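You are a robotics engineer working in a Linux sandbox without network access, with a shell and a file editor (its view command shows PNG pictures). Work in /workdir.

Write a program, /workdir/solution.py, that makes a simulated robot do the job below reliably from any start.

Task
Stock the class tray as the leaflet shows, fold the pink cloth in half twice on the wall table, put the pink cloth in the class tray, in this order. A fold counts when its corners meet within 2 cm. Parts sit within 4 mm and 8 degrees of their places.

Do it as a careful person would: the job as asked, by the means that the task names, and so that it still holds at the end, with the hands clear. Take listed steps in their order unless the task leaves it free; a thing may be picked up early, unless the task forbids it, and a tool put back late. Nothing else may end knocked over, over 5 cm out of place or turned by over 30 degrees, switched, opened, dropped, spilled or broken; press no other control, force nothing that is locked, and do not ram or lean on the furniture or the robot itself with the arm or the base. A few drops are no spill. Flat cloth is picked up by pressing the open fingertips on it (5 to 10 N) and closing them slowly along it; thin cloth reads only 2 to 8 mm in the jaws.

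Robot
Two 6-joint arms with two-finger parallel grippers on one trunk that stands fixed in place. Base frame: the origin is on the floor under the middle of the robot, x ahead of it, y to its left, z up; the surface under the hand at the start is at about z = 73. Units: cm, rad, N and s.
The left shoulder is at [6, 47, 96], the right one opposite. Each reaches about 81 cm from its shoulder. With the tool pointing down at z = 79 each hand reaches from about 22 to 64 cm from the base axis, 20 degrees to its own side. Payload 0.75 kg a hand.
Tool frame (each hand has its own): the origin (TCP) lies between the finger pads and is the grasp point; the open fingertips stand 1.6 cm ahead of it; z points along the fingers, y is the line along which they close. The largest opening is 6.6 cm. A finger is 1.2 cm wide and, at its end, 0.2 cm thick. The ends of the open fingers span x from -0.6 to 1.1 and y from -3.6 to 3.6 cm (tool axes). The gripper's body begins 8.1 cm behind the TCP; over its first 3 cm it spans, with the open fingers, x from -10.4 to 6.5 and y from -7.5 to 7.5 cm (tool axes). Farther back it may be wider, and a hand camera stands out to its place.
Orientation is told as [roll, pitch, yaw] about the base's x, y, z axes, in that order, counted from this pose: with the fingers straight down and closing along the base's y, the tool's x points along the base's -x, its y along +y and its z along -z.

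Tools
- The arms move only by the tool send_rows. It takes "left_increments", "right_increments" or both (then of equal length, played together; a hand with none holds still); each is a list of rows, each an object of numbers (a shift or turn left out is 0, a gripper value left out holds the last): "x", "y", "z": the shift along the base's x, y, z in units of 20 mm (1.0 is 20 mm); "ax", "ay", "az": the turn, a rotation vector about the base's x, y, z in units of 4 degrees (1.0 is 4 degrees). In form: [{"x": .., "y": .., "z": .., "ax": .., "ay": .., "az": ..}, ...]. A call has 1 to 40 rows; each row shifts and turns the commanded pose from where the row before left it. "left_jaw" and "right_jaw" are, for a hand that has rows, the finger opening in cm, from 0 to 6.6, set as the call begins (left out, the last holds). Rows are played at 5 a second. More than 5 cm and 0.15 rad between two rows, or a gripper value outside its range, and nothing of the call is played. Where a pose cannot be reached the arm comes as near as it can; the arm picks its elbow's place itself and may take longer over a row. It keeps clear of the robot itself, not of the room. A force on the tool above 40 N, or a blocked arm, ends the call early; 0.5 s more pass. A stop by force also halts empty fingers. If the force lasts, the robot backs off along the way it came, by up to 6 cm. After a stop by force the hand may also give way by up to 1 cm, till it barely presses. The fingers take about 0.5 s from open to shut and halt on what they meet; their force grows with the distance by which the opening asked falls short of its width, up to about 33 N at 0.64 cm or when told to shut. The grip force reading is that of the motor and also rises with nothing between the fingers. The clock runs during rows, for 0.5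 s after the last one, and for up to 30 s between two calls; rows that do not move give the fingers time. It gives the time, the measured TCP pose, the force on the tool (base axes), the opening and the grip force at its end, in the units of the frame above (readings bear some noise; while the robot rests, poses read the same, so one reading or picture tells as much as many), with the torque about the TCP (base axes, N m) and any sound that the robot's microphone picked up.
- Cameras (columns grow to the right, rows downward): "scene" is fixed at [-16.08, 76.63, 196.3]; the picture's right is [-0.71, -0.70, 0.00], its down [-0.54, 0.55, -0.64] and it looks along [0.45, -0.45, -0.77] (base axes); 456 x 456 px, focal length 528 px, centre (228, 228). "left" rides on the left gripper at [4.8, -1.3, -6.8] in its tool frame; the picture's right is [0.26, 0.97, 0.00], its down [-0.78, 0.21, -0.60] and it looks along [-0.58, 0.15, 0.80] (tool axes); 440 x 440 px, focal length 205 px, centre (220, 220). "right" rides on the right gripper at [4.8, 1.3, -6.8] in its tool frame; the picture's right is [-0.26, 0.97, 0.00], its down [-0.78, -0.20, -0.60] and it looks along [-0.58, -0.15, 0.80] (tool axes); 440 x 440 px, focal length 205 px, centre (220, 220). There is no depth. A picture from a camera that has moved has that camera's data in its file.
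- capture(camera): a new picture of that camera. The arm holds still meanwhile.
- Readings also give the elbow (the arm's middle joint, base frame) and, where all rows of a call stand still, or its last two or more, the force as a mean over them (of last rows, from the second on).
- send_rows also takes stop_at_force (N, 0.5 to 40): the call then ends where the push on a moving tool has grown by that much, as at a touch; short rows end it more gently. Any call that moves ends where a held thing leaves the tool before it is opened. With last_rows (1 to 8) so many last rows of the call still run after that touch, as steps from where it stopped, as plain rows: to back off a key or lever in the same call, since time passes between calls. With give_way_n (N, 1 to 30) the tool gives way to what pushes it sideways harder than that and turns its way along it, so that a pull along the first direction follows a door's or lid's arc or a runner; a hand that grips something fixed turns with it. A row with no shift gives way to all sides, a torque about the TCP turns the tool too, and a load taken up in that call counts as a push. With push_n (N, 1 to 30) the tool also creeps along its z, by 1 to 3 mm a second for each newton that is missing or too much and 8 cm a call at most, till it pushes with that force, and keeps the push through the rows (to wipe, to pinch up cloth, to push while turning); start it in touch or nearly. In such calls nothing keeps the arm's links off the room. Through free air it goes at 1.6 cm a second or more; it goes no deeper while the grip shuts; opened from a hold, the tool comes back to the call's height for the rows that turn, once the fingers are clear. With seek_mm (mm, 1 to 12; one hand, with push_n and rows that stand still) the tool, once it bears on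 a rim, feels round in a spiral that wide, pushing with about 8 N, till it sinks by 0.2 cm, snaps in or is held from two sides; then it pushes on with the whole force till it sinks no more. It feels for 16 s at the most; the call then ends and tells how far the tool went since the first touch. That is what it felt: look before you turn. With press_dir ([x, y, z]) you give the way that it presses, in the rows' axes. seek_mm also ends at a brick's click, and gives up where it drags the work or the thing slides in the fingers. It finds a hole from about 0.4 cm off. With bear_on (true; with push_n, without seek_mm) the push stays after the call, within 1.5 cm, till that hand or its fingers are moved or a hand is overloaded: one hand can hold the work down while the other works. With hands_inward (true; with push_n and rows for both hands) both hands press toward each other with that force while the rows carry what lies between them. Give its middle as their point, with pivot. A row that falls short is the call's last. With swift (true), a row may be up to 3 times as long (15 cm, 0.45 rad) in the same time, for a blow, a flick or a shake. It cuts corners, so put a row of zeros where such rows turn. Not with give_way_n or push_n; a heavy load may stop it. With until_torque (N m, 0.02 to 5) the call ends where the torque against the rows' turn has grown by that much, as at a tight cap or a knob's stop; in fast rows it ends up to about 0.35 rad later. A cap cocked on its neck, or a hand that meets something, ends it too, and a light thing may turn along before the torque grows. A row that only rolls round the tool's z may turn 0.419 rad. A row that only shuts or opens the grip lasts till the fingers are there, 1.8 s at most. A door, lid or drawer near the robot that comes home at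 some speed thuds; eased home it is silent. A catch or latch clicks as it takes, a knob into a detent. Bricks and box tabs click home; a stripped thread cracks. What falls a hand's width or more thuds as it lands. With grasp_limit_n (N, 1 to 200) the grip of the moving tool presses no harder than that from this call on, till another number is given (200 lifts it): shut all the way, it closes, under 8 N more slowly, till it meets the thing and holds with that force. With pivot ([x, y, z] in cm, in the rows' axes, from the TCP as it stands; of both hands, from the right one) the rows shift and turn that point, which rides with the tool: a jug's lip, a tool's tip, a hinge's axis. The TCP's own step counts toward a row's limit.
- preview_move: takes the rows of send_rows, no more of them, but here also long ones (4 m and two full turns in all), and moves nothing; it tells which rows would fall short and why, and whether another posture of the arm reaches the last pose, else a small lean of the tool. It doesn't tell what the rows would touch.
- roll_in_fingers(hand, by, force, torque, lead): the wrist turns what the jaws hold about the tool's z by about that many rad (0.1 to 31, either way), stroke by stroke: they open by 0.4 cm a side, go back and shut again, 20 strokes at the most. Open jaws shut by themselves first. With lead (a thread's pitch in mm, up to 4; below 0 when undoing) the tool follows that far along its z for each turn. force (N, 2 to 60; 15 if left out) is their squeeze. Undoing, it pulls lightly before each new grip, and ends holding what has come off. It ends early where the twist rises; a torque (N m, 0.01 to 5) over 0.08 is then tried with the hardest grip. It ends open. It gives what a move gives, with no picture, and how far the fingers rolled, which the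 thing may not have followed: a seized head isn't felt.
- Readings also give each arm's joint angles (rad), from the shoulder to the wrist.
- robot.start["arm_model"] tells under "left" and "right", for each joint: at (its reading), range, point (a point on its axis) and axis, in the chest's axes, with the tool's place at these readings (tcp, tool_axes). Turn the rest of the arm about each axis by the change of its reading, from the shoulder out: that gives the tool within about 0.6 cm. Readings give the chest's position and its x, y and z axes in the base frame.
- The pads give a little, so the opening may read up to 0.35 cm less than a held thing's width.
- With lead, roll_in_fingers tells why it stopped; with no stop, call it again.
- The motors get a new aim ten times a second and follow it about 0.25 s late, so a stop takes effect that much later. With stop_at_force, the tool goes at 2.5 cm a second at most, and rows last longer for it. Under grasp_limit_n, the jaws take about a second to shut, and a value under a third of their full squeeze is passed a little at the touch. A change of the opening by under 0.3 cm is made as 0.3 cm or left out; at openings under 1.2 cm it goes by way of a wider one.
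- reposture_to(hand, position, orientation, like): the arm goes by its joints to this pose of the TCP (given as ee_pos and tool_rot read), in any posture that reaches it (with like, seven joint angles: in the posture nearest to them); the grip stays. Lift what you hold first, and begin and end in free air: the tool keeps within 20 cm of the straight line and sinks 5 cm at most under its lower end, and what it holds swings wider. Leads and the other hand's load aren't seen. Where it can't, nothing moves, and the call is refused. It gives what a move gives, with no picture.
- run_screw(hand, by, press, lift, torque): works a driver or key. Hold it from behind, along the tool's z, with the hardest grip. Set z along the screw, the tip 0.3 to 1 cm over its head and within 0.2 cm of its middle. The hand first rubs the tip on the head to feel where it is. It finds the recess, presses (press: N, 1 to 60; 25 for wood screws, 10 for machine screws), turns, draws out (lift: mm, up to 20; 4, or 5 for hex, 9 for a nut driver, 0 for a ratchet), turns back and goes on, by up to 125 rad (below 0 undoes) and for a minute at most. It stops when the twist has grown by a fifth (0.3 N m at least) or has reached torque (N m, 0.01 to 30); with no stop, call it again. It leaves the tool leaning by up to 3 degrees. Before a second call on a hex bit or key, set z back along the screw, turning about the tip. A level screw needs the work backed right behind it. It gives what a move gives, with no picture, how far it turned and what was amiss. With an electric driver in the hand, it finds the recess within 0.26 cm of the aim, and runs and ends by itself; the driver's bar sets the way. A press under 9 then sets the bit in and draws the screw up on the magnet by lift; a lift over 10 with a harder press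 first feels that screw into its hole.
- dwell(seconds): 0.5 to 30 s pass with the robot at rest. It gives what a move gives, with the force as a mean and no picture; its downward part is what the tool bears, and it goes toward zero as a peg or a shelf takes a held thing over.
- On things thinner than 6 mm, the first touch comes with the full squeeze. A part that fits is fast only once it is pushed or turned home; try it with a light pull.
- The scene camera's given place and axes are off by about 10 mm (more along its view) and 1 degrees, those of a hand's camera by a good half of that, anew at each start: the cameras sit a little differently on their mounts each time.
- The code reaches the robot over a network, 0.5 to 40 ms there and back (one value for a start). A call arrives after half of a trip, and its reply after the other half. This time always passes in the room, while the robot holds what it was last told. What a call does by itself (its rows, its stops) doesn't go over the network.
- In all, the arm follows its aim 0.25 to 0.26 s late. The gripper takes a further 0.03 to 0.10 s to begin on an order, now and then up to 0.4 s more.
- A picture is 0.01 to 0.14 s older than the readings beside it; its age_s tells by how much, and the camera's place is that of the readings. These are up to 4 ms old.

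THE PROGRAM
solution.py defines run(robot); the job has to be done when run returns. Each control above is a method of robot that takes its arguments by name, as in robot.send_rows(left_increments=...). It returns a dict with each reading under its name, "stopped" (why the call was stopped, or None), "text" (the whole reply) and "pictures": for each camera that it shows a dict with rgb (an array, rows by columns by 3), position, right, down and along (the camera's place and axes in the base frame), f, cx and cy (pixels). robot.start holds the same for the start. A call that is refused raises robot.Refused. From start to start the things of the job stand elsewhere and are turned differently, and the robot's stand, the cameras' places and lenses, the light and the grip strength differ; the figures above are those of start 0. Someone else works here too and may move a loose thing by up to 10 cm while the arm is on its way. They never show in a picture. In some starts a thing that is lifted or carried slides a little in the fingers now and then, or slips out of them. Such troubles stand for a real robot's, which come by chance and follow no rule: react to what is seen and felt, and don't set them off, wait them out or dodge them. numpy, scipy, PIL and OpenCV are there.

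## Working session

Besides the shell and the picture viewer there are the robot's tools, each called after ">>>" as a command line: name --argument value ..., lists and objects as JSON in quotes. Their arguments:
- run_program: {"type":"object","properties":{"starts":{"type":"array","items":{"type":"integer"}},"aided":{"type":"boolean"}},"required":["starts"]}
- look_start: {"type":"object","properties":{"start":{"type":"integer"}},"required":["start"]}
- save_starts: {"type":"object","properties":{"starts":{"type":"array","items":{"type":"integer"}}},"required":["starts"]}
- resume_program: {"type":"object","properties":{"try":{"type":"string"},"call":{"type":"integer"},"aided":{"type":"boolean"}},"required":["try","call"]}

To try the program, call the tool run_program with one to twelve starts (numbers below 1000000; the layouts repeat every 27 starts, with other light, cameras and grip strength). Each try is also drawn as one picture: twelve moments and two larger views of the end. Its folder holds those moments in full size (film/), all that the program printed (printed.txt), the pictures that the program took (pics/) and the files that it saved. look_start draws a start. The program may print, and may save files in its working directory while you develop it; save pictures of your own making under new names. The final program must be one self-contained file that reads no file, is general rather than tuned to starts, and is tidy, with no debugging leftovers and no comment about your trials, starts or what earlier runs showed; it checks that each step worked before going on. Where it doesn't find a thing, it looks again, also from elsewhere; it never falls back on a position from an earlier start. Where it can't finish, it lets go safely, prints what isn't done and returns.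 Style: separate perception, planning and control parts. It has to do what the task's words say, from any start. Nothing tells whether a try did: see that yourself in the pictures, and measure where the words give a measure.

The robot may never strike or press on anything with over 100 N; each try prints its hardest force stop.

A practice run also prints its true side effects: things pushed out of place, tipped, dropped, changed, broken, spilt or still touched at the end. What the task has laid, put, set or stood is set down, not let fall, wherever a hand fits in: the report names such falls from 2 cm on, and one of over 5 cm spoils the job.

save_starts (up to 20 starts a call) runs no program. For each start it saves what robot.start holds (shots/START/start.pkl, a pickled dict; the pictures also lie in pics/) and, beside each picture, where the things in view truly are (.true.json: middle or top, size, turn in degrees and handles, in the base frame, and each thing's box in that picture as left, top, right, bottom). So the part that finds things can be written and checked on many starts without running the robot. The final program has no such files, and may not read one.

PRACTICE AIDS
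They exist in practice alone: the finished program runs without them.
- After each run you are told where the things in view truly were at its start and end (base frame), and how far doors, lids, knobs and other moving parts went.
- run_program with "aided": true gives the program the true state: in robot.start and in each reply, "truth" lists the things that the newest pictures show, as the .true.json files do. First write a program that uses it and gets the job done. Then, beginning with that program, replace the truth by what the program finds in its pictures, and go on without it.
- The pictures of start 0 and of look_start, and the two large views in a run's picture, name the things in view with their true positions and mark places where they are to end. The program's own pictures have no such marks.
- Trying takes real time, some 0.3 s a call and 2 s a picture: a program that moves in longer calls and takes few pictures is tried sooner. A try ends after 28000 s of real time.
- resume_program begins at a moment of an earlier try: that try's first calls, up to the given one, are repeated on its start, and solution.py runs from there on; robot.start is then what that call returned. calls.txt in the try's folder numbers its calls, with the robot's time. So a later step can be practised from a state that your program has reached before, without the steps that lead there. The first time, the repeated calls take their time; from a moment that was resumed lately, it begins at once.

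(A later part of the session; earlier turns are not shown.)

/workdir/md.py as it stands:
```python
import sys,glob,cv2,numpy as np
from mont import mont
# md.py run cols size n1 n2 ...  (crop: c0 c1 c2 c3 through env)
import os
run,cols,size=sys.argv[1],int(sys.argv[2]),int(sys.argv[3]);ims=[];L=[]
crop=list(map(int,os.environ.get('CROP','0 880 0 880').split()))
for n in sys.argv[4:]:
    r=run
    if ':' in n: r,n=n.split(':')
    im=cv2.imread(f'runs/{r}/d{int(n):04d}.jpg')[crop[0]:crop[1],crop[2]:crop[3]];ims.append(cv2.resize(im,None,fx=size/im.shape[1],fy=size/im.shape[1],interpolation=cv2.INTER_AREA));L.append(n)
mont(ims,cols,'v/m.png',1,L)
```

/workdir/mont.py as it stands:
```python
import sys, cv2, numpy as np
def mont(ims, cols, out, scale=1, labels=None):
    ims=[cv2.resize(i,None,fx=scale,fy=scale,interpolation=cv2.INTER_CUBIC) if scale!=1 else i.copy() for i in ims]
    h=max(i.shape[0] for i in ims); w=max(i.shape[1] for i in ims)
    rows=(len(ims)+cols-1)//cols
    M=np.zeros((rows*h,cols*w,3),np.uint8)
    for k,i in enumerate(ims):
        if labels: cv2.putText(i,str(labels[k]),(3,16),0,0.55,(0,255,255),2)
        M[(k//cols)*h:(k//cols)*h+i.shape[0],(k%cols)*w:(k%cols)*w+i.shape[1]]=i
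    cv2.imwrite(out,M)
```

>>> run_program --starts '[120,122,111,127,109,112,117,123,125,130,132,134]' --aided true

```text
start 120: the program ran to its end; ended at 906 s after 677 calls; force stops 0; side effects: none; picture: runs/087_start120/film.png
truly, at the start (base frame, cm): class tray middle [48.2, -35.5, 76.4], turned -86.0 degrees; ribbon spool middle [29.8, 34.9, 74.2], turned -11.0 degrees; ribbon spool middle [48.6, 43.4, 74.5], turned -15.0 degrees; ribbon spool middle [38.6, 43.8, 74.5], turned 76.0 degrees; ribbon spool middle [47.7, 31.3, 74.5], turned 166.0 degrees; ribbon spool middle [31.6, 21.9, 73.9], turned 3.0 degrees; stamen tube middle [41.2, 49.6, 76.4], turned -75.0 degrees; stamen tube middle [55.3, 27.0, 77.0], turned -83.0 degrees; stamen tube middle [59.6, 34.5, 77.0], turned -83.0 degrees; stamen tube middle [62.9, 47.8, 76.4], turned 81.0 degrees; tint pot middle [66.5, 26.0, 75.1], turned 36.0 degrees; tint pot middle [37.4, 34.1, 75.7], turned 118.0 degrees; pink cloth middle [43.4, -0.2, 73.1], its own corners [[29.8, 16.6, 73.1], [29.2, -16.6, 73.1], [56.8, -16.5, 73.1], [57.6, 15.6, 73.1]], 99% lying open; wall table top [51.0, 0.0, 73.0], turned -90.0 degrees; class tray top [42.4, -36.0, 73.5], turned -86.0 degrees; parts board middle [47.2, 34.5, 74.1], turned -90.0 degrees
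truly, at the end (base frame, cm): class tray middle [48.0, -35.5, 76.4], turned -86.0 degrees; ribbon spool middle [60.9, -26.7, 74.7], turned 108.0 degrees; ribbon spool middle [62.0, -42.2, 74.7], turned 170.0 degrees; ribbon spool middle [60.8, -26.8, 76.5], turned 28.0 degrees; ribbon spool middle [62.0, -42.3, 76.5], turned 105.0 degrees; ribbon spool middle [60.8, -26.8, 78.3], turned -68.0 degrees; stamen tube middle [55.6, -28.0, 77.2], turned -167.0 degrees; stamen tube middle [56.0, -32.6, 77.2], turned -131.0 degrees; stamen tube middle [56.3, -37.2, 77.2], turned -153.0 degrees; stamen tube middle [56.6, -41.8, 77.2], turned 2.0 degrees; tint pot middle [61.8, -32.3, 75.9], turned 101.0 degrees; tint pot middle [62.1, -36.7, 75.9], turned 68.0 degrees; pink cloth middle [41.5, -36.3, 73.8], its own corners [[47.4, -27.5, 73.8], [47.2, -27.9, 73.7], [47.3, -28.5, 73.6], [47.2, -27.8, 73.9]], 26% lying open; wall table top [51.0, 0.0, 73.0], turned -90.0 degrees; class tray top [42.2, -36.0, 73.5], turned -86.0 degrees; parts board middle [47.2, 34.5, 74.1], turned -90.0 degrees
The tray is stocked and the folded cloth lies in it.

start 122: the program ran to its end; ended at 938 s after 699 calls; force stops 0; side effects: none; picture: runs/087_start122/film.png
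truly, at the start (base frame, cm): class tray middle [54.0, -29.0, 76.4], turned -90.0 degrees; ribbon spool middle [35.9, 45.1, 74.3], turned -87.0 degrees; ribbon spool middle [52.0, 33.0, 74.5], turned -70.0 degrees; ribbon spool middle [48.1, 41.6, 74.5], turned 56.0 degrees; ribbon spool middle [64.8, 53.0, 73.9], turned -139.0 degrees; ribbon spool middle [57.6, 25.6, 73.9], turned -173.0 degrees; stamen tube middle [54.3, 50.9, 76.4], turned -145.0 degrees; stamen tube middle [47.6, 48.1, 77.0], turned -146.0 degrees; stamen tube middle [40.2, 50.8, 76.4], turned 142.0 degrees; stamen tube middle [50.9, 26.3, 76.4], turned 107.0 degrees; tint pot middle [70.8, 43.0, 75.1], turned 132.0 degrees; tint pot middle [71.0, 30.9, 74.3], turned 90.0 degrees; pink cloth middle [50.7, 6.5, 73.1], its own corners [[36.8, 23.0, 73.1], [36.7, -10.2, 73.1], [64.4, -9.6, 73.1], [64.6, 22.5, 73.1]], 98% lying open; wall table top [56.1, 5.0, 73.0], turned -90.0 degrees; class tray top [48.2, -29.0, 73.5], turned -90.0 degrees; parts board middle [52.2, 39.5, 74.1], turned -90.0 degrees
truly, at the end (base frame, cm): class tray middle [53.8, -29.1, 76.4], turned -90.0 degrees; ribbon spool middle [67.3, -21.3, 74.7], turned -135.0 degrees; ribbon spool middle [67.3, -37.0, 74.7], turned -111.0 degrees; ribbon spool middle [67.3, -21.3, 76.5], turned -95.0 degrees; ribbon spool middle [67.3, -37.0, 76.5], turned 139.0 degrees; ribbon spool middle [67.3, -21.4, 78.3], turned -143.0 degrees; stamen tube middle [62.1, -22.2, 77.2], turned 146.0 degrees; stamen tube middle [62.0, -26.8, 77.2], turned 165.0 degrees; stamen tube middle [62.0, -31.4, 77.2], turned 113.0 degrees; stamen tube middle [62.0, -36.0, 77.2], turned 90.0 degrees; tint pot middle [67.8, -27.0, 75.9], turned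 21.0 degrees; tint pot middle [67.8, -31.4, 75.9], turned 89.0 degrees; pink cloth middle [47.4, -29.7, 73.8], its own corners [[53.3, -21.0, 73.7], [53.9, -21.9, 73.7], [53.9, -22.3, 73.6], [53.4, -21.4, 73.8]], 26% lying open; wall table top [56.1, 5.0, 73.0], turned -90.0 degrees; class tray top [48.1, -29.1, 73.5], turned -90.0 degrees; parts board middle [52.2, 39.5, 74.1], turned -90.0 degrees
The tray is stocked and the folded cloth lies in it.

start 111: the program ran to its end; ended at 896 s after 655 calls; force stops 0; side effects: none; picture: runs/087_start111/film.png
truly, at the start (base frame, cm): class tray middle [51.9, -31.5, 76.4], turned -90.0 degrees; ribbon spool middle [51.1, 30.3, 74.5], turned -39.0 degrees; ribbon spool middle [44.3, 42.1, 74.5], turned 59.0 degrees; ribbon spool middle [42.8, 28.4, 74.3], turned -56.0 degrees; ribbon spool middle [66.1, 29.9, 73.9], turned 19.0 degrees; ribbon spool middle [69.2, 39.4, 73.9], turned 43.0 degrees; stamen tube middle [31.8, 31.0, 77.0], turned -46.0 degrees; stamen tube middle [36.4, 29.8, 77.0], turned 139.0 degrees; stamen tube middle [48.9, 51.8, 76.4], turned -14.0 degrees; stamen tube middle [69.7, 50.4, 76.4], turned -81.0 degrees; tint pot middle [33.9, 52.8, 75.1], turned 10.0 degrees; tint pot middle [42.3, 52.1, 75.1], turned -87.0 degrees; pink cloth middle [45.5, 3.9, 73.1], its own corners [[30.0, 19.0, 73.1], [33.2, -14.1, 73.1], [60.7, -10.8, 73.1], [57.8, 21.2, 73.1]], 99% lying open; wall table top [51.1, 5.0, 73.0], turned -90.0 degrees; class tray top [46.1, -31.5, 73.5], turned -90.0 degrees; leaflet middle [67.1, 4.0, 87.7], turned -91.0 degrees
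truly, at the end (base frame, cm): class tray middle [51.7, -31.5, 76.4], turned -91.0 degrees; ribbon spool middle [65.2, -23.8, 74.7], turned -155.0 degrees; ribbon spool middle [65.1, -39.5, 74.7], turned 9.0 degrees; ribbon spool middle [65.2, -23.9, 76.5], turned -138.0 degrees; ribbon spool middle [65.1, -39.5, 76.5], turned -70.0 degrees; ribbon spool middle [65.2, -23.8, 78.3], turned 159.0 degrees; stamen tube middle [59.9, -24.7, 77.2], turned -86.0 degrees; stamen tube middle [59.9, -29.3, 77.2], turned 89.0 degrees; stamen tube middle [59.9, -33.9, 77.2], turned -116.0 degrees; stamen tube middle [59.8, -38.5, 77.2], turned -93.0 degrees; tint pot middle [65.7, -29.5, 75.9], turned -131.0 degrees; tint pot middle [65.6, -33.9, 75.9], turned -169.0 degrees; pink cloth middle [44.9, -31.5, 73.8], its own corners [[51.2, -23.1, 73.7], [51.1, -23.6, 73.6], [51.3, -24.1, 73.6], [51.2, -23.3, 73.8]], 26% lying open; wall table top [51.1, 5.0, 73.0], turned -90.0 degrees; class tray top [45.9, -31.5, 73.5], turned -91.0 degrees; parts board middle [46.7, 38.9, 74.1], turned -90.0 degrees
The tray is stocked and the folded cloth lies in it.

start 127: the program ran to its end; ended at 1077 s after 794 calls; force stops 0; side effects: none; picture: runs/087_start127/film.png
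truly, at the start (base frame, cm): class tray middle [53.5, -26.7, 76.4], turned -89.0 degrees; ribbon spool middle [43.3, 56.9, 73.9], turned -143.0 degrees; ribbon spool middle [39.1, 48.6, 74.5], turned 5.0 degrees; ribbon spool middle [36.9, 35.7, 74.5], turned -62.0 degrees; ribbon spool middle [62.5, 54.7, 74.4], turned -120.0 degrees; ribbon spool middle [54.5, 44.5, 74.5], turned 94.0 degrees; stamen tube middle [71.1, 38.6, 76.4], turned -110.0 degrees; stamen tube middle [71.6, 34.7, 76.4], turned -82.0 degrees; stamen tube middle [30.2, 48.2, 76.4], turned -140.0 degrees; stamen tube middle [47.4, 29.4, 76.4], turned 180.0 degrees; tint pot middle [54.3, 38.4, 75.7], turned 18.0 degrees; tint pot middle [71.4, 45.0, 75.1], turned 107.0 degrees; pink cloth middle [42.0, 11.3, 73.1], its own corners [[28.6, 28.3, 73.1], [27.5, -4.9, 73.1], [55.2, -5.3, 73.1], [56.4, 26.8, 73.1]], 99% lying open; wall table top [51.1, 10.0, 73.0], turned -90.0 degrees; class tray top [47.8, -26.8, 73.5], turned -89.0 degrees; leaflet middle [68.7, 7.7, 87.7], turned -91.0 degrees
truly, at the end (base frame, cm): class tray middle [53.3, -26.8, 76.4], turned -89.0 degrees; ribbon spool middle [66.7, -18.8, 74.7], turned 56.0 degrees; ribbon spool middle [66.9, -34.4, 74.7], turned -8.0 degrees; ribbon spool middle [66.8, -18.8, 76.5], turned 178.0 degrees; ribbon spool middle [66.9, -34.4, 76.5], turned 173.0 degrees; ribbon spool middle [66.7, -18.8, 78.3], turned -57.0 degrees; stamen tube middle [61.4, -19.8, 77.2], turned 131.0 degrees; stamen tube middle [61.4, -24.4, 77.2], turned -84.0 degrees; stamen tube middle [61.5, -29.0, 77.2], turned -176.0 degrees; stamen tube middle [61.6, -33.6, 77.2], turned 122.0 degrees; tint pot middle [67.3, -24.3, 75.9], turned -8.0 degrees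; tint pot middle [67.3, -28.8, 75.9], turned 105.0 degrees; pink cloth middle [47.3, -27.1, 73.8], its own corners [[53.3, -18.4, 73.8], [53.3, -19.0, 73.7], [53.3, -19.4, 73.6], [53.6, -18.8, 73.8]], 26% lying open; wall table top [51.1, 10.0, 73.0], turned -90.0 degrees; class tray top [47.5, -26.8, 73.5], turned -89.0 degrees; parts board middle [47.2, 44.5, 74.1], turned -90.0 degrees
The tray is stocked and the folded cloth lies in it.

start 109: the program ran to its end; ended at 920 s after 657 calls; force stops 0; side effects: none; picture: runs/087_start109/film.png
truly, at the start (base frame, cm): class tray middle [58.3, -30.9, 76.4], turned -88.0 degrees; ribbon spool middle [35.8, 43.5, 74.3], turned 88.0 degrees; ribbon spool middle [53.8, 51.9, 73.9], turned 106.0 degrees; ribbon spool middle [40.4, 51.0, 74.2], turned -170.0 degrees; ribbon spool middle [48.6, 32.9, 74.5], turned -166.0 degrees; ribbon spool middle [40.9, 26.0, 73.9], turned -171.0 degrees; stamen tube middle [75.9, 39.3, 76.4], turned 57.0 degrees; stamen tube middle [56.9, 26.4, 73.9], turned 169.0 degrees; stamen tube middle [60.5, 52.0, 76.4], turned 2.0 degrees; stamen tube middle [47.2, 26.2, 76.4], turned -57.0 degrees; tint pot middle [74.5, 48.4, 75.1], turned 117.0 degrees; tint pot middle [53.3, 39.5, 75.7], turned 138.0 degrees; pink cloth middle [51.6, 3.6, 73.1], its own corners [[36.9, 19.6, 73.1], [38.5, -13.7, 73.1], [66.3, -11.8, 73.4], [64.8, 20.3, 73.1]], 100% lying open; wall table top [56.1, 5.0, 73.0], turned -90.0 degrees; parts board middle [52.2, 39.5, 74.1], turned -90.0 degrees; leaflet middle [72.0, 7.2, 87.7], turned -90.0 degrees
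truly, at the end (base frame, cm): class tray middle [57.9, -30.9, 76.4], turned -88.0 degrees; ribbon spool middle [71.1, -22.7, 74.7], turned 19.0 degrees; ribbon spool middle [71.6, -38.3, 74.7], turned -3.0 degrees; ribbon spool middle [71.2, -22.7, 76.5], turned -101.0 degrees; ribbon spool middle [71.6, -38.3, 76.5], turned -39.0 degrees; ribbon spool middle [71.2, -22.7, 78.3], turned -43.0 degrees; stamen tube middle [65.9, -23.8, 77.2], turned 28.0 degrees; stamen tube middle [66.0, -28.4, 77.2], turned -87.0 degrees; stamen tube middle [66.1, -33.0, 77.2], turned -56.0 degrees; stamen tube middle [66.3, -37.6, 77.2], turned -99.0 degrees; tint pot middle [71.8, -28.3, 75.9], turned -61.0 degrees; tint pot middle [71.9, -32.7, 75.9], turned 17.0 degrees; pink cloth middle [51.1, -31.4, 73.8], its own corners [[56.4, -22.1, 73.7], [56.4, -23.0, 73.6], [56.7, -23.3, 73.6], [56.6, -22.5, 73.8]], 26% lying open; wall table top [56.1, 5.0, 73.0], turned -90.0 degrees; class tray top [52.1, -31.1, 73.5], turned -88.0 degrees; parts board middle [52.2, 39.5, 74.1], turned -90.0 degrees
The tray is stocked and the folded cloth lies in it.

start 112: the program ran to its end; ended at 932 s after 691 calls; force stops 0; side effects: none; picture: runs/087_start112/film.png
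truly, at the start (base frame, cm): class tray middle [55.1, -29.8, 76.4], turned -89.0 degrees; ribbon spool middle [72.6, 33.5, 73.9], turned -86.0 degrees; ribbon spool middle [46.5, 51.0, 74.2], turned -174.0 degrees; ribbon spool middle [37.5, 48.3, 74.5], turned 25.0 degrees; ribbon spool middle [55.9, 44.5, 74.5], turned 56.0 degrees; ribbon spool middle [55.8, 30.5, 74.5], turned 139.0 degrees; stamen tube middle [56.1, 36.4, 77.0], turned -92.0 degrees; stamen tube middle [64.4, 52.1, 76.4], turned 81.0 degrees; stamen tube middle [33.4, 34.4, 76.4], turned 56.0 degrees; stamen tube middle [57.8, 52.2, 76.4], turned 152.0 degrees; tint pot middle [73.7, 43.4, 75.1], turned -152.0 degrees; tint pot middle [72.5, 52.7, 75.1], turned -40.0 degrees; pink cloth middle [48.2, 8.0, 73.1], its own corners [[34.5, 24.7, 73.1], [34.0, -8.5, 73.1], [61.7, -8.3, 73.1], [62.3, 23.8, 73.1]], 98% lying open; wall table top [56.1, 5.0, 73.0], turned -90.0 degrees; parts board middle [52.2, 39.5, 74.1], turned -90.0 degrees; leaflet middle [72.5, 6.7, 87.7], turned -91.0 degrees
truly, at the end (base frame, cm): class tray middle [55.0, -30.1, 76.4], turned -89.0 degrees; ribbon spool middle [68.3, -22.0, 74.7], turned 87.0 degrees; ribbon spool middle [68.7, -37.5, 74.7], turned 34.0 degrees; ribbon spool middle [68.3, -22.0, 76.5], turned -109.0 degrees; ribbon spool middle [68.6, -37.5, 76.5], turned -6.0 degrees; ribbon spool middle [68.3, -21.9, 78.3], turned -43.0 degrees; stamen tube middle [63.0, -23.0, 77.2], turned -160.0 degrees; stamen tube middle [63.1, -27.6, 77.2], turned 22.0 degrees; stamen tube middle [63.3, -32.2, 77.2], turned 65.0 degrees; stamen tube middle [63.4, -36.8, 77.2], turned 81.0 degrees; tint pot middle [69.0, -27.5, 75.9], turned 136.0 degrees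; tint pot middle [69.0, -31.9, 75.9], turned -131.0 degrees; pink cloth middle [48.8, -28.9, 73.8], its own corners [[54.7, -20.4, 73.8], [55.2, -20.6, 73.7], [55.4, -21.0, 73.6], [54.6, -21.0, 73.9]], 26% lying open; wall table top [56.1, 5.0, 73.0], turned -90.0 degrees; class tray top [49.3, -30.2, 73.5], turned -89.0 degrees; parts board middle [52.2, 39.5, 74.1], turned -90.0 degrees
The tray is stocked and the folded cloth lies in it.

start 117: the program ran to its end; ended at 901 s after 681 calls; force stops 0; side effects: none; picture: runs/087_start117/film.png
truly, at the start (base frame, cm): class tray middle [55.5, -29.2, 76.4], turned -89.0 degrees; ribbon spool middle [43.2, 26.3, 73.9], turned 86.0 degrees; ribbon spool middle [38.8, 32.4, 74.5], turned 3.0 degrees; ribbon spool middle [58.2, 37.9, 74.5], turned -66.0 degrees; ribbon spool middle [57.0, 47.8, 74.5], turned -164.0 degrees; stamen tube middle [77.0, 37.8, 76.4], turned -12.0 degrees; stamen tube middle [65.8, 31.2, 77.0], turned 8.0 degrees; stamen tube middle [37.0, 51.1, 76.4], turned 142.0 degrees; stamen tube middle [72.3, 34.2, 76.4], turned 17.0 degrees; tint pot middle [61.3, 30.8, 75.7], turned -177.0 degrees; tint pot middle [70.4, 52.3, 75.1], turned -5.0 degrees; pink cloth middle [46.6, 1.2, 73.1], its own corners [[32.8, 17.8, 73.1], [32.5, -15.4, 73.1], [60.2, -15.0, 73.1], [60.6, 17.1, 73.1]], 99% lying open; wall table top [56.1, 5.0, 73.0], turned -90.0 degrees; class tray top [49.8, -29.3, 73.5], turned -89.0 degrees
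truly, at the end (base frame, cm): class tray middle [54.6, -29.6, 76.4], turned -89.0 degrees; ribbon spool middle [68.0, -21.4, 74.7], turned -70.0 degrees; ribbon spool middle [68.3, -37.1, 74.7], turned -162.0 degrees; ribbon spool middle [68.0, -21.5, 76.5], turned -156.0 degrees; ribbon spool middle [68.3, -37.1, 76.5], turned -156.0 degrees; ribbon spool middle [67.9, -21.4, 78.3], turned 46.0 degrees; stamen tube middle [62.7, -22.4, 77.2], turned -44.0 degrees; stamen tube middle [62.8, -27.1, 77.2], turned -31.0 degrees; stamen tube middle [62.9, -31.7, 77.2], turned 114.0 degrees; stamen tube middle [63.0, -36.3, 77.2], turned -43.0 degrees; tint pot middle [68.6, -27.0, 75.9], turned 83.0 degrees; tint pot middle [68.7, -31.4, 75.9], turned -47.0 degrees; pink cloth middle [48.1, -30.1, 73.8], its own corners [[53.8, -21.2, 73.8], [54.2, -22.0, 73.7], [54.3, -22.2, 73.6], [54.0, -21.7, 73.8]], 26% lying open; wall table top [56.1, 5.0, 73.0], turned -90.0 degrees; class tray top [48.9, -29.7, 73.5], turned -89.0 degrees; parts board middle [52.2, 39.5, 74.1], turned -90.0 degrees
The tray is stocked and the folded cloth lies in it.

start 123: the program ran to its end; ended at 927 s after 686 calls; force stops 0; side effects: none; picture: runs/087_start123/film.png
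truly, at the start (base frame, cm): class tray middle [54.5, -29.3, 76.4], turned -89.0 degrees; ribbon spool middle [40.2, 35.0, 74.5], turned 180.0 degrees; ribbon spool middle [72.1, 37.9, 73.9], turned 179.0 degrees; ribbon spool middle [44.6, 28.0, 74.2], turned 131.0 degrees; ribbon spool middle [53.1, 41.0, 74.5], turned -16.0 degrees; ribbon spool middle [35.1, 48.9, 74.2], turned -14.0 degrees; stamen tube middle [46.1, 54.1, 76.4], turned 178.0 degrees; stamen tube middle [71.8, 44.7, 76.4], turned -43.0 degrees; stamen tube middle [41.1, 53.5, 76.4], turned -53.0 degrees; stamen tube middle [35.9, 27.3, 76.4], turned -127.0 degrees; tint pot middle [59.9, 41.2, 75.7], turned -55.0 degrees; tint pot middle [44.7, 43.5, 75.7], turned 117.0 degrees; pink cloth middle [49.7, 2.7, 73.1], its own corners [[34.2, 17.8, 73.1], [37.4, -15.2, 73.1], [64.9, -12.0, 73.1], [62.0, 20.0, 73.1]], 99% lying open; wall table top [56.0, 5.0, 73.0], turned -90.0 degrees; class tray top [48.8, -29.4, 73.5], turned -89.0 degrees; parts board middle [52.2, 39.5, 74.1], turned -90.0 degrees
truly, at the end (base frame, cm): class tray middle [53.8, -29.5, 76.4], turned -89.0 degrees; ribbon spool middle [67.2, -21.5, 74.7], turned 70.0 degrees; ribbon spool middle [67.5, -37.1, 74.7], turned 40.0 degrees; ribbon spool middle [67.2, -21.5, 76.5], turned 47.0 degrees; ribbon spool middle [67.4, -37.1, 76.5], turned -85.0 degrees; ribbon spool middle [67.2, -21.4, 78.3], turned -164.0 degrees; stamen tube middle [61.9, -22.4, 77.2], turned 105.0 degrees; stamen tube middle [62.0, -27.0, 77.2], turned -114.0 degrees; stamen tube middle [62.1, -31.7, 77.2], turned -84.0 degrees; stamen tube middle [62.2, -36.2, 77.2], turned -158.0 degrees; tint pot middle [67.8, -27.1, 75.9], turned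 -127.0 degrees; tint pot middle [67.9, -31.5, 75.9], turned 57.0 degrees; pink cloth middle [47.5, -30.0, 73.8], its own corners [[53.7, -21.3, 73.8], [53.2, -21.7, 73.7], [53.1, -22.1, 73.6], [53.9, -21.6, 73.8]], 26% lying open; wall table top [56.0, 5.0, 73.0], turned -90.0 degrees; class tray top [48.1, -29.6, 73.5], turned -89.0 degrees; parts board middle [52.2, 39.5, 74.1], turned -90.0 degrees
The tray is stocked and the folded cloth lies in it.

start 125: the program ran to its end; ended at 872 s after 661 calls; force stops 0; side effects: none; picture: runs/087_start125/film.png
truly, at the start (base frame, cm): class tray middle [54.4, -28.9, 76.4], turned -87.0 degrees; ribbon spool middle [38.1, 26.9, 73.9], turned -33.0 degrees; ribbon spool middle [45.0, 52.2, 73.9], turned -76.0 degrees; ribbon spool middle [37.5, 47.1, 74.5], turned -119.0 degrees; ribbon spool middle [58.3, 36.8, 74.5], turned -138.0 degrees; ribbon spool middle [52.7, 45.2, 74.5], turned -51.0 degrees; stamen tube middle [48.0, 26.5, 76.4], turned -135.0 degrees; stamen tube middle [37.7, 38.8, 77.0], turned -91.0 degrees; stamen tube middle [36.5, 52.8, 76.4], turned 97.0 degrees; stamen tube middle [44.1, 46.6, 77.0], turned -110.0 degrees; tint pot middle [74.5, 36.0, 75.1], turned -106.0 degrees; tint pot middle [71.1, 48.5, 75.1], turned -62.0 degrees; pink cloth middle [49.0, 1.8, 73.1], its own corners [[33.8, 17.1, 73.1], [36.5, -16.0, 73.1], [64.0, -13.1, 73.1], [61.5, 18.9, 73.1]], 99% lying open; wall table top [56.0, 5.0, 73.0], turned -90.0 degrees; class tray top [48.7, -29.2, 73.5], turned -87.0 degrees; parts board middle [52.2, 39.5, 74.1], turned -90.0 degrees
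truly, at the end (base frame, cm): class tray middle [53.8, -29.1, 76.4], turned -87.0 degrees; ribbon spool middle [66.9, -20.6, 74.7], turned -153.0 degrees; ribbon spool middle [67.7, -36.2, 74.7], turned -107.0 degrees; ribbon spool middle [66.9, -20.6, 76.5], turned 123.0 degrees; ribbon spool middle [67.7, -36.2, 76.5], turned 133.0 degrees; ribbon spool middle [66.9, -20.6, 78.3], turned -138.0 degrees; stamen tube middle [61.7, -21.8, 77.2], turned -175.0 degrees; stamen tube middle [61.9, -26.4, 77.2], turned -101.0 degrees; stamen tube middle [62.1, -31.0, 77.2], turned 71.0 degrees; stamen tube middle [62.4, -35.6, 77.2], turned 172.0 degrees; tint pot middle [67.8, -26.2, 75.9], turned -155.0 degrees; tint pot middle [68.0, -30.6, 75.9], turned -101.0 degrees; pink cloth middle [47.7, -29.4, 73.8], its own corners [[53.5, -20.5, 73.8], [53.4, -21.2, 73.6], [53.6, -21.5, 73.6], [53.7, -21.0, 73.8]], 26% lying open; wall table top [56.0, 5.0, 73.0], turned -90.0 degrees; class tray top [48.1, -29.4, 73.5], turned -87.0 degrees; parts board middle [52.2, 39.5, 74.1], turned -90.0 degrees
The tray is stocked and the folded cloth lies in it.

start 130: the program ran to its end; ended at 921 s after 711 calls; force stops 0; side effects: none; picture: runs/087_start130/film.png
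truly, at the start (base frame, cm): class tray middle [54.3, -24.3, 76.4], turned -95.0 degrees; ribbon spool middle [35.4, 58.7, 73.9], turned -33.0 degrees; ribbon spool middle [53.8, 50.0, 74.5], turned 6.0 degrees; ribbon spool middle [53.1, 34.0, 74.3], turned 131.0 degrees; ribbon spool middle [56.6, 57.0, 73.9], turned -15.0 degrees; ribbon spool middle [70.0, 44.6, 73.9], turned 56.0 degrees; stamen tube middle [42.6, 41.8, 77.0], turned -9.0 degrees; stamen tube middle [40.9, 37.4, 77.0], turned -140.0 degrees; stamen tube middle [44.9, 57.4, 73.8], turned 178.0 degrees; stamen tube middle [28.8, 45.8, 76.4], turned 126.0 degrees; tint pot middle [70.8, 54.0, 75.1], turned -32.0 degrees; tint pot middle [43.4, 31.2, 75.1], turned -124.0 degrees; pink cloth middle [45.2, 8.9, 73.1], its own corners [[31.4, 25.5, 73.1], [31.2, -7.7, 73.1], [58.9, -7.3, 73.1], [59.2, 24.8, 73.1]], 100% lying open; wall table top [51.1, 10.0, 73.0], turned -90.0 degrees; class tray top [48.5, -23.8, 73.5], turned -95.0 degrees; parts board middle [47.2, 44.5, 74.1], turned -90.0 degrees
truly, at the end (base frame, cm): class tray middle [54.0, -24.3, 76.4], turned -95.0 degrees; ribbon spool middle [68.1, -17.8, 74.7], turned 156.0 degrees; ribbon spool middle [66.7, -33.4, 74.7], turned -133.0 degrees; ribbon spool middle [68.1, -17.8, 76.5], turned 80.0 degrees; ribbon spool middle [66.7, -33.4, 76.5], turned 175.0 degrees; ribbon spool middle [68.1, -17.9, 78.3], turned -145.0 degrees; stamen tube middle [62.8, -18.2, 77.2], turned -130.0 degrees; stamen tube middle [62.4, -22.8, 77.2], turned 149.0 degrees; stamen tube middle [61.9, -27.4, 77.2], turned 8.0 degrees; stamen tube middle [61.5, -32.0, 77.2], turned 64.0 degrees; tint pot middle [68.2, -23.4, 75.9], turned -4.0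 degrees; tint pot middle [67.7, -27.9, 75.9], turned -176.0 degrees; pink cloth middle [48.2, -21.6, 74.1], its own corners [[53.0, -13.6, 73.8], [53.9, -14.1, 73.8], [53.7, -14.4, 73.6], [54.7, -15.3, 73.6]], 25% lying open; wall table top [51.1, 10.0, 73.0], turned -90.0 degrees; class tray top [48.3, -23.8, 73.5], turned -95.0 degrees; parts board middle [47.2, 44.5, 74.1], turned -90.0 degrees
The tray is stocked and the folded cloth lies in it.

start 132: the program ran to its end; ended at 668 s after 495 calls; force stops 1, the hardest at 43 N; side effects: none; picture: runs/087_start132/film.png
truly, at the start (base frame, cm): class tray middle [59.7, -28.8, 76.4], turned -95.0 degrees; ribbon spool middle [47.3, 52.9, 73.9], turned -26.0 degrees; ribbon spool middle [39.4, 45.4, 74.5], turned 57.0 degrees; ribbon spool middle [69.4, 40.0, 74.2], turned 102.0 degrees; ribbon spool middle [55.0, 37.4, 74.5], turned 150.0 degrees; ribbon spool middle [40.5, 32.7, 74.5], turned -29.0 degrees; stamen tube middle [62.1, 44.9, 77.0], turned -171.0 degrees; stamen tube middle [67.3, 51.2, 76.4], turned 8.0 degrees; stamen tube middle [38.8, 38.6, 77.0], turned 28.0 degrees; stamen tube middle [63.2, 25.6, 76.4], turned -12.0 degrees; tint pot middle [49.4, 26.6, 74.3], turned 2.0 degrees; tint pot middle [73.3, 50.7, 75.1], turned -178.0 degrees; pink cloth middle [50.7, 6.5, 73.1], its own corners [[36.8, 23.0, 73.1], [36.7, -10.2, 73.1], [64.4, -9.6, 73.1], [64.6, 22.5, 73.1]], 98% lying open; wall table top [56.1, 5.0, 73.0], turned -90.0 degrees; class tray top [54.0, -28.3, 73.5], turned -95.0 degrees; parts board middle [52.2, 39.5, 74.1], turned -90.0 degrees
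truly, at the end (base frame, cm): class tray middle [59.4, -29.0, 76.4], turned -95.0 degrees; ribbon spool middle [73.5, -22.5, 74.7], turned 152.0 degrees; ribbon spool middle [72.1, -38.1, 74.7], turned 27.0 degrees; ribbon spool middle [52.8, 38.7, 74.5], turned 150.0 degrees; ribbon spool middle [38.3, 34.0, 74.5], turned -29.0 degrees; stamen tube middle [59.9, 46.2, 77.0], turned -171.0 degrees; stamen tube middle [67.3, 51.2, 76.4], turned 8.0 degrees; stamen tube middle [36.6, 39.9, 77.0], turned 28.0 degrees; stamen tube middle [61.7, 26.6, 76.4], turned 2.0 degrees; tint pot middle [73.5, -28.2, 75.9], turned 122.0 degrees; tint pot middle [73.2, -32.5, 75.9], turned 32.0 degrees; pink cloth middle [46.3, 8.8, 73.6], its own corners [[36.3, 26.2, 73.1], [34.3, -7.6, 73.1], [50.5, -6.0, 73.1], [60.5, 21.2, 73.0]], 67% lying open; class tray top [53.6, -28.5, 73.5], turned -95.0 degrees; parts board middle [50.0, 40.8, 74.1], turned -90.0 degrees; leaflet middle [63.6, 15.8, 87.8], turned -123.0 degrees
Stopped, because the red spool is nowhere to be seen. Not done: stock the red spool, stock the yellow spool, stock the grey spool, stock the black tube, stock the orange tube, stock the cream tube, stock the pink tube, fold the cloth twice, put the cloth in the tray.

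start 134: the program ran to its end; ended at 895 s after 677 calls; force stops 0; side effects: none; picture: runs/087_start134/film.png
truly, at the start (base frame, cm): class tray middle [59.5, -29.4, 76.4], turned -95.0 degrees; ribbon spool middle [57.5, 26.5, 73.9], turned -118.0 degrees; ribbon spool middle [72.4, 49.5, 73.9], turned -97.0 degrees; ribbon spool middle [39.5, 28.2, 74.2], turned 97.0 degrees; ribbon spool middle [47.3, 50.2, 74.3], turned -70.0 degrees; ribbon spool middle [41.4, 37.4, 74.5], turned 109.0 degrees; stamen tube middle [74.2, 31.2, 76.4], turned -163.0 degrees; stamen tube middle [76.5, 41.1, 76.4], turned -103.0 degrees; stamen tube middle [69.9, 34.7, 76.4], turned -160.0 degrees; stamen tube middle [48.7, 33.4, 77.0], turned 89.0 degrees; tint pot middle [65.1, 53.9, 75.1], turned 109.0 degrees; tint pot middle [59.9, 46.8, 75.7], turned 98.0 degrees; pink cloth middle [46.7, 1.2, 73.1], its own corners [[32.4, 17.4, 73.1], [33.2, -15.8, 73.1], [60.8, -14.6, 73.1], [60.2, 17.5, 73.1]], 99% lying open; wall table top [56.1, 5.0, 73.0], turned -90.0 degrees; class tray top [53.7, -29.0, 73.5], turned -95.0 degrees; parts board middle [52.2, 39.5, 74.1], turned -90.0 degrees
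truly, at the end (base frame, cm): class tray middle [59.1, -29.5, 76.4], turned -95.0 degrees; ribbon spool middle [73.2, -22.8, 74.7], turned -148.0 degrees; ribbon spool middle [71.8, -38.4, 74.7], turned 82.0 degrees; ribbon spool middle [73.2, -22.8, 76.5], turned 126.0 degrees; ribbon spool middle [71.9, -38.4, 76.5], turned 39.0 degrees; ribbon spool middle [73.2, -22.9, 78.3], turned 98.0 degrees; stamen tube middle [67.9, -23.3, 77.2], turned -130.0 degrees; stamen tube middle [67.5, -27.9, 77.2], turned -113.0 degrees; stamen tube middle [67.1, -32.5, 77.2], turned 150.0 degrees; stamen tube middle [66.7, -37.0, 77.2], turned 40.0 degrees; tint pot middle [73.3, -28.5, 75.9], turned -20.0 degrees; tint pot middle [72.9, -32.9, 75.9], turned 55.0 degrees; pink cloth middle [52.4, -29.4, 73.8], its own corners [[59.2, -21.4, 73.7], [59.3, -21.9, 73.7], [59.3, -22.3, 73.6], [59.3, -21.7, 73.8]], 25% lying open; wall table top [56.1, 5.0, 73.0], turned -90.0 degrees; class tray top [53.4, -29.0, 73.5], turned -95.0 degrees; parts board middle [52.2, 39.5, 74.1], turned -90.0 degrees
The tray is stocked and the folded cloth lies in it.
```

```bash
cd /workdir && grep -nE "TROUBLE|STOP|LOST|SHORT|UNFOLD|^pick|DONE|FAILED|room|searched|strip" runs/087_start132/out.txt | cut -c1-190 | head -60
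```

```text
2:room 56 [ 31.8 -45.8  73. ] 0.92 11 [ 1.05 -0.04 -0.19 -0.84 -0.1   1.71] [ 0.68  0.26 -0.21 -3.87  1.58 -3.61]
3:strip [34.22 -2.   73.  ] 4.64 36.8 23.0 73.1 | 36.7 -10.2 73.1 | 64.4 -9.6 73.1 | 64.6 22.5 73.1 spread 43.0
7:strip [35.28  4.   73.  ] 6.76 39.3 23.6 73.1 | 38.4 -10.3 73.1 | 66.0 -10.8 73.1 | 67.0 21.9 73.1 spread 43.5
8:pick left purple pot [49.26 26.   74.41] [ 0. -1.  0.] cost 2.9 lean 41 az 78 open 4.8
13:TROUBLE 87 purple pot the fingers did not get hold of the purple pot
14:  searched purple pot [49.26 26.   74.41] [56.44 26.46 74.43]
15:pick left purple pot [56.44 26.46 74.43] [ 0.11 -0.99  0.02] cost 11.4 lean 13 az 48 open 4.8
22:pick left purple pot [42.08  0.2  74.45] [-1.  0.  0.] cost 2.2 lean 50 az -0 open 4.8
29:pick right purple pot [42.07  0.22 75.22] [0. 0. 1.] cost 3.5 lean 45 az 10 open 4.8
55:DONE purple pot 154 194.80
56:pick left brown pot [73.47 49.85 75.1 ] [-0.  0.  1.] cost 8.0 lean 45 az -10 open 4.8
63:pick right brown pot [42.36 -0.08 75.22] [ 0. -0.  1.] cost 5.9 lean 40 az 100 open 4.8
89:DONE brown pot 193 246.70
90:pick left green spool [47.47 52.37 74.  ] [-0.   -0.01  1.  ] cost 0.4 lean 10 az 12 open 6.6
97:pick right green spool [35.17  4.01 73.9 ] [0. 0. 1.] cost 11.7 lean 55 az 100 open 6.6
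108:pick right green spool [35.43  3.97 73.9 ] [0. 0. 1.] cost 11.9 lean 55 az 100 open 6.6
122:pick right green spool [35.39  3.93 73.9 ] [ 0. -0.  1.] cost 12.1 lean 55 az 100 open 6.6
149:DONE green spool 270 356.70
150:pick left white spool [39.55 44.9  74.63] [-0.01 -0.    1.  ] cost 0.6 lean 11 az -38 open 6.6
157:pick right white spool [35.28  3.9  73.9 ] [0. 0. 1.] cost 5.8 lean 35 az 40 open 6.6
197:DONE white spool 321 416.40
198:pick left red spool [69.54 39.17 74.3 ] [ 0.14 -0.    0.99] cost 3.0 lean 27 az 0 open 6.6
201:STOP 326 stopped in row 4 (left hand): the force on the tool passed its limit at 43 N (the readings are from after the stop); the commanded pose is now the measured one
204:TROUBLE 330 red spool the fingers did not get hold of the red spool
205:  searched red spool [69.54 39.17 74.3 ] [69.44 40.04 74.09]
206:pick left red spool [69.44 40.04 74.09] [-0.01  0.01  1.  ] cost 2.4 lean 25 az 9 open 6.6
213:pick right red spool [35.32  3.86 73.9 ] [0. 0. 1.] cost 7.7 lean 55 az 100 open 6.6
224:pick left red spool [35.25  3.96 75.28] [-0.77 -0.64  0.  ] cost 2.3 lean 41 az 28 open 6.6
231:pick right red spool [35.44  3.72 73.9 ] [-0. -0.  1.] cost 7.8 lean 55 az 100 open 6.6
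242:pick left red spool [35.29  3.75 75.28] [-0.77 -0.64 -0.  ] cost 2.4 lean 41 az 28 open 6.6
244:TROUBLE 420 red spool the red spool is not where it was
245:  searched red spool [35.29  3.75 75.28] None
246:  searched red spool [43.8 -5.8 73. ] None
247:  searched red spool [43.8 14.2 73. ] None
248:  searched red spool [65.8 -5.8 73. ] None
249:  searched red spool [65.8 14.2 73. ] None
250:  searched red spool [ 43.8 -30.8  73. ] None
251:  searched red spool [43.8 39.2 73. ] None
252:  searched red spool [ 65.8 -30.8  73. ] None
253:  searched red spool [65.8 39.2 73. ] None
254:FAILED k (most recent call last):
```

View /workdir/runs/087_start132/film.png

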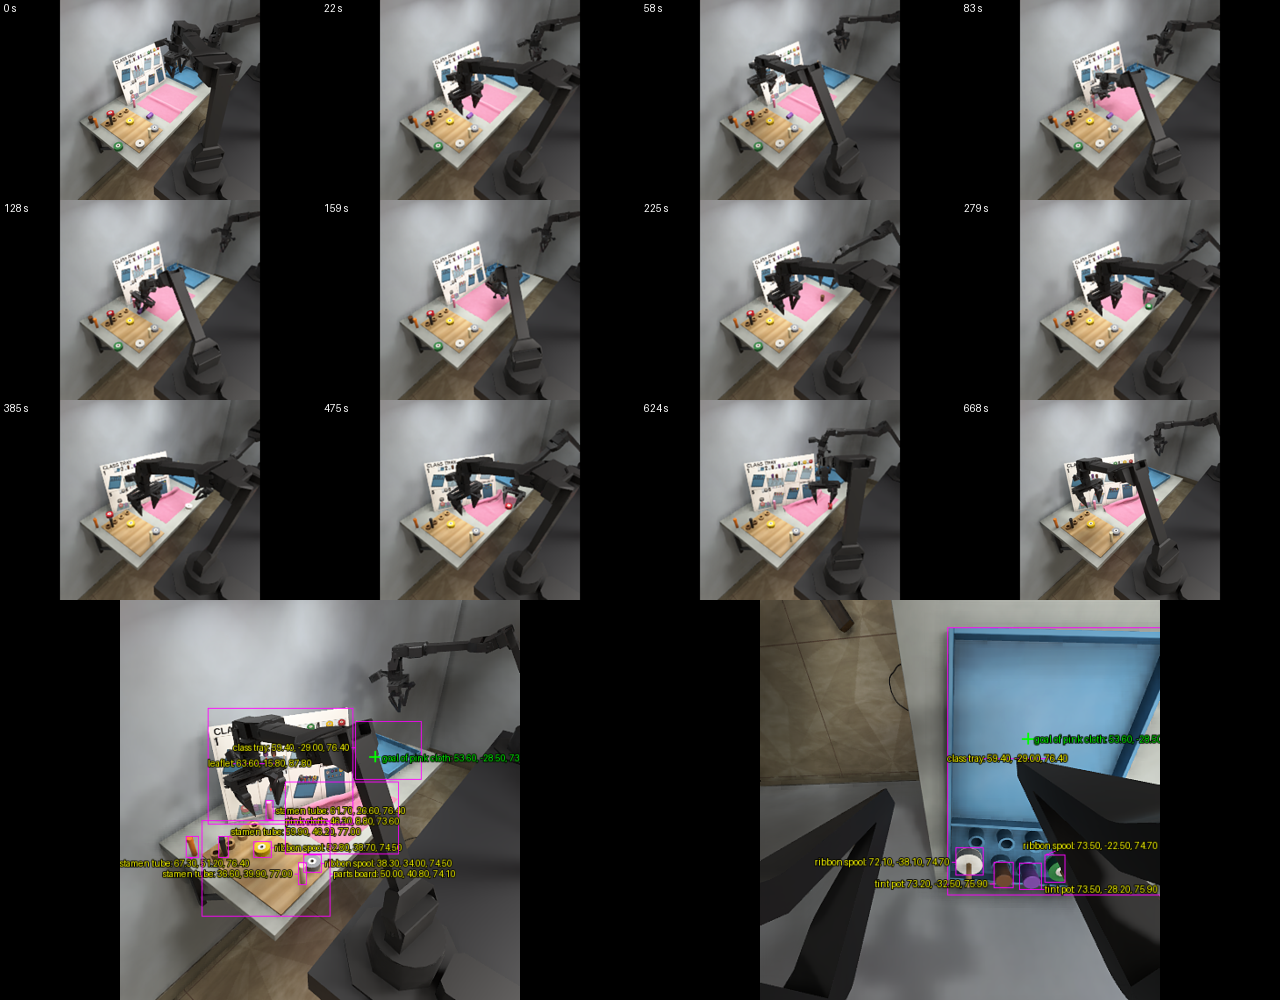

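```bash
cd /workdir && sed -n 97,160p runs/087_start132/out.txt | cut -c1-170; grep -vc xxx runs/087_start132/calls.txt; ls runs/087_start132/film | tr '\n' ' '
```

```text
pick right green spool [35.17  4.01 73.9 ] [0. 0. 1.] cost 11.7 lean 55 az 100 open 6.6
  211 sight [35.24  3.78 74.15] fit 0.91 t-e [ 0.26  0.52 -0.25] 0
  213 sight [35.25  3.77 74.12] fit 0.89 t-e [ 0.25  0.53 -0.22] 0
  at [ 0.02 -0.03  0.16]
  width 4.48 26.60 [-0.03 -0.11  0.03]
  hover green spool [-40.2   23.02  -5.15] lean 0.55 cost 8.0 lean 54 az 0 open 5.4
  219 held [ 73.12 -23.09  82.48] fit 0.71 0.09 [ 0.97 -0.01  1.6 ] t-e [0.18 0.89 0.12] 1
    REL spool [-0.3  -0.05  0.36] [59.4, -28.9] -95.00 0.71
  hover green spool [-0.06  0.13  1.88] lean 3.77 NONE
  222 held [35.26  3.95 76.21] fit 0.77 0.07 [1.01 0.02 1.55] t-e [ 0.24  0.55 -0.11] 1
  down [0.1  0.02 0.22] [ 5.5  4.  -1. ]
pick right green spool [35.43  3.97 73.9 ] [0. 0. 1.] cost 11.9 lean 55 az 100 open 6.6
  228 sight [35.44  3.9  74.13] fit 0.91 t-e [ 0.26  0.5  -0.23] 0
  230 sight [35.41  3.92 74.09] fit 0.89 t-e [ 0.29  0.48 -0.19] 0
  at [ 0.06 -0.   -0.05]
  width 4.48 27.00 [ 0.12 -0.03 -0.08]
  hover green spool [-40.03  23.39  -4.21] lean 0.83 cost 8.2 lean 54 az 0 open 5.4
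  237 held [ 73.23 -23.2   82.45] fit 0.74 0.07 [0.88 0.   1.48] t-e [0.27 0.9  0.15] 1
    REL spool [-0.26 -0.03  0.37] [59.4, -28.9] -95.00 0.76
  hover green spool [0.14 0.02 1.87] lean 3.20 cost 63.5 lean 57 az 39 open 6.6
  239 held [ 73.13 -23.22  82.53] fit 0.75 0.02 [0.9  0.   1.48] t-e [0.27 0.72 0.07] 3
    REL spool [-0.22 -0.1   0.34] [59.4, -28.9] -95.00 0.87
  hover green spool [ 0.08 -0.12  1.9 ] lean 1.57 NONE
  242 held [35.3   3.92 76.39] fit 0.80 0.04 [0.92 0.02 1.45] t-e [ 0.2   0.48 -0.09] 2
  down [ 0.06 -0.02  0.24] [ 5.1  5.1 -2.7]
pick right green spool [35.39  3.93 73.9 ] [ 0. -0.  1.] cost 12.1 lean 55 az 100 open 6.6
  248 sight [35.38  3.88 74.17] fit 0.91 t-e [ 0.22  0.52 -0.27] 0
  250 sight [35.4   3.91 74.09] fit 0.88 t-e [ 0.2   0.49 -0.19] 0
  at [0.11 0.02 0.14]
  width 4.48 26.30 [ 0.22 -0.04  0.13]
  hover green spool [-39.86  23.12  -4.78] lean 0.82 cost 7.8 lean 55 az 1 open 5.4
  256 held [ 73.04 -22.9   82.4 ] fit 0.63 0.07 [1.07 0.01 1.61] t-e [ 0.26  0.9  -0.  ] 1
    REL spool [-0.23 -0.05  0.23] [59.4, -28.9] -95.00 0.71
  hover green spool [-0.07  0.35  1.79] lean 1.06 cost 7.8 lean 55 az 0 open 5.4
  258 held [ 73.14 -23.15  81.58] fit 0.62 0.00 [1.07 0.01 1.61] t-e [0.26 0.85 0.02] 1
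    REL spool [-0.26 -0.06  0.26] [59.4, -28.9] -95.00 0.71
  hover green spool [0.11 0.05 0.99] lean 0.44 cost 7.7 lean 55 az -0 open 5.4
    off 0.15
    off 0.18
    off 0.13
    off 0.07
  263 held [ 73.26 -23.16  81.57] fit 0.62 0.01 [1.07 0.01 1.62] t-e [0.24 0.86 0.03] 2
    REL spool [-0.25 -0.1   0.27] [59.4, -28.9] -95.00 0.69
    off 0.05
  dipped [-0.04  0.   -0.73] [-8.1 -4.   5.5]
  265 held [ 73.09 -23.27  79.86] fit 0.88 0.04 [ 1.05 -0.01  1.64] t-e [0.31 0.87 0.04] 4
    REL spool [-0.07 -0.09  0.32] [59.3, -28.9] -95.00 0.67
  PECK spool [ 0.1   0.   -0.77] IN [-8.1 -4.   5.5]
  lower [ 0.03 -0.08  2.  ] [-17.   -7.9   5.2]
  lower [ 0.06 -0.06 -0.07] [-12.1  -6.5   6.4]
  270 seated [ 73.15 -23.29  74.71] fit 0.78 [-0.01  0.02  0.06] 0.63 t-e [ 0.35  0.79 -0.01] 0
    REL spool [ 0.03 -0.11  0.24] [59.3, -29.0] -95.00 0.72
DONE green spool 270 356.70
pick left white spool [39.55 44.9  74.63] [-0.01 -0.    1.  ] cost 0.6 lean 11 az -38 open 6.6
  272 sight [39.56 44.92 74.61] fit 0.65 t-e [-0.16  0.48 -0.11] 0
  274 sight [39.56 44.95 74.65] fit 0.65 t-e [-0.16  0.45 -0.15] 0
  at [-0.02 -0.03  0.14]
  width 4.48 26.30 [-0.   -0.    0.14]
  281 held [35.17  3.86 76.46] fit 0.67 0.06 [ 0.44 -0.01  1.54] t-e [ 0.33  0.34 -0.26] 1
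  down [-0.03 -0.06  0.29] [ 5.2 -6.2  0.5]
pick right white spool [35.28  3.9  73.9 ] [0. 0. 1.] cost 5.8 lean 35 az 40 open 6.6
  288 sight [35.5   3.66 74.08] fit 0.66 t-e [ 0.1   0.54 -0.18] 0
  290 sight [35.47  3.63 74.05] fit 0.65 t-e [ 0.13  0.57 -0.15] 0
  at [-0.03 -0.08  0.07]
495
00_0s.png 01_22s.png 02_58s.png 03_83s.png 04_128s.png 05_159s.png 06_225s.png 07_279s.png 08_385s.png 09_475s.png 10_624s.png 11_668s.png 
```

```bash
cd /workdir && python md.py x 4 400 087_start132:211 087_start132:219 087_start132:222 087_start132:237 087_start132:239 087_start132:242 087_start132:256 087_start132:270 2>&1 | tail -2
```

```text
(no output)
```

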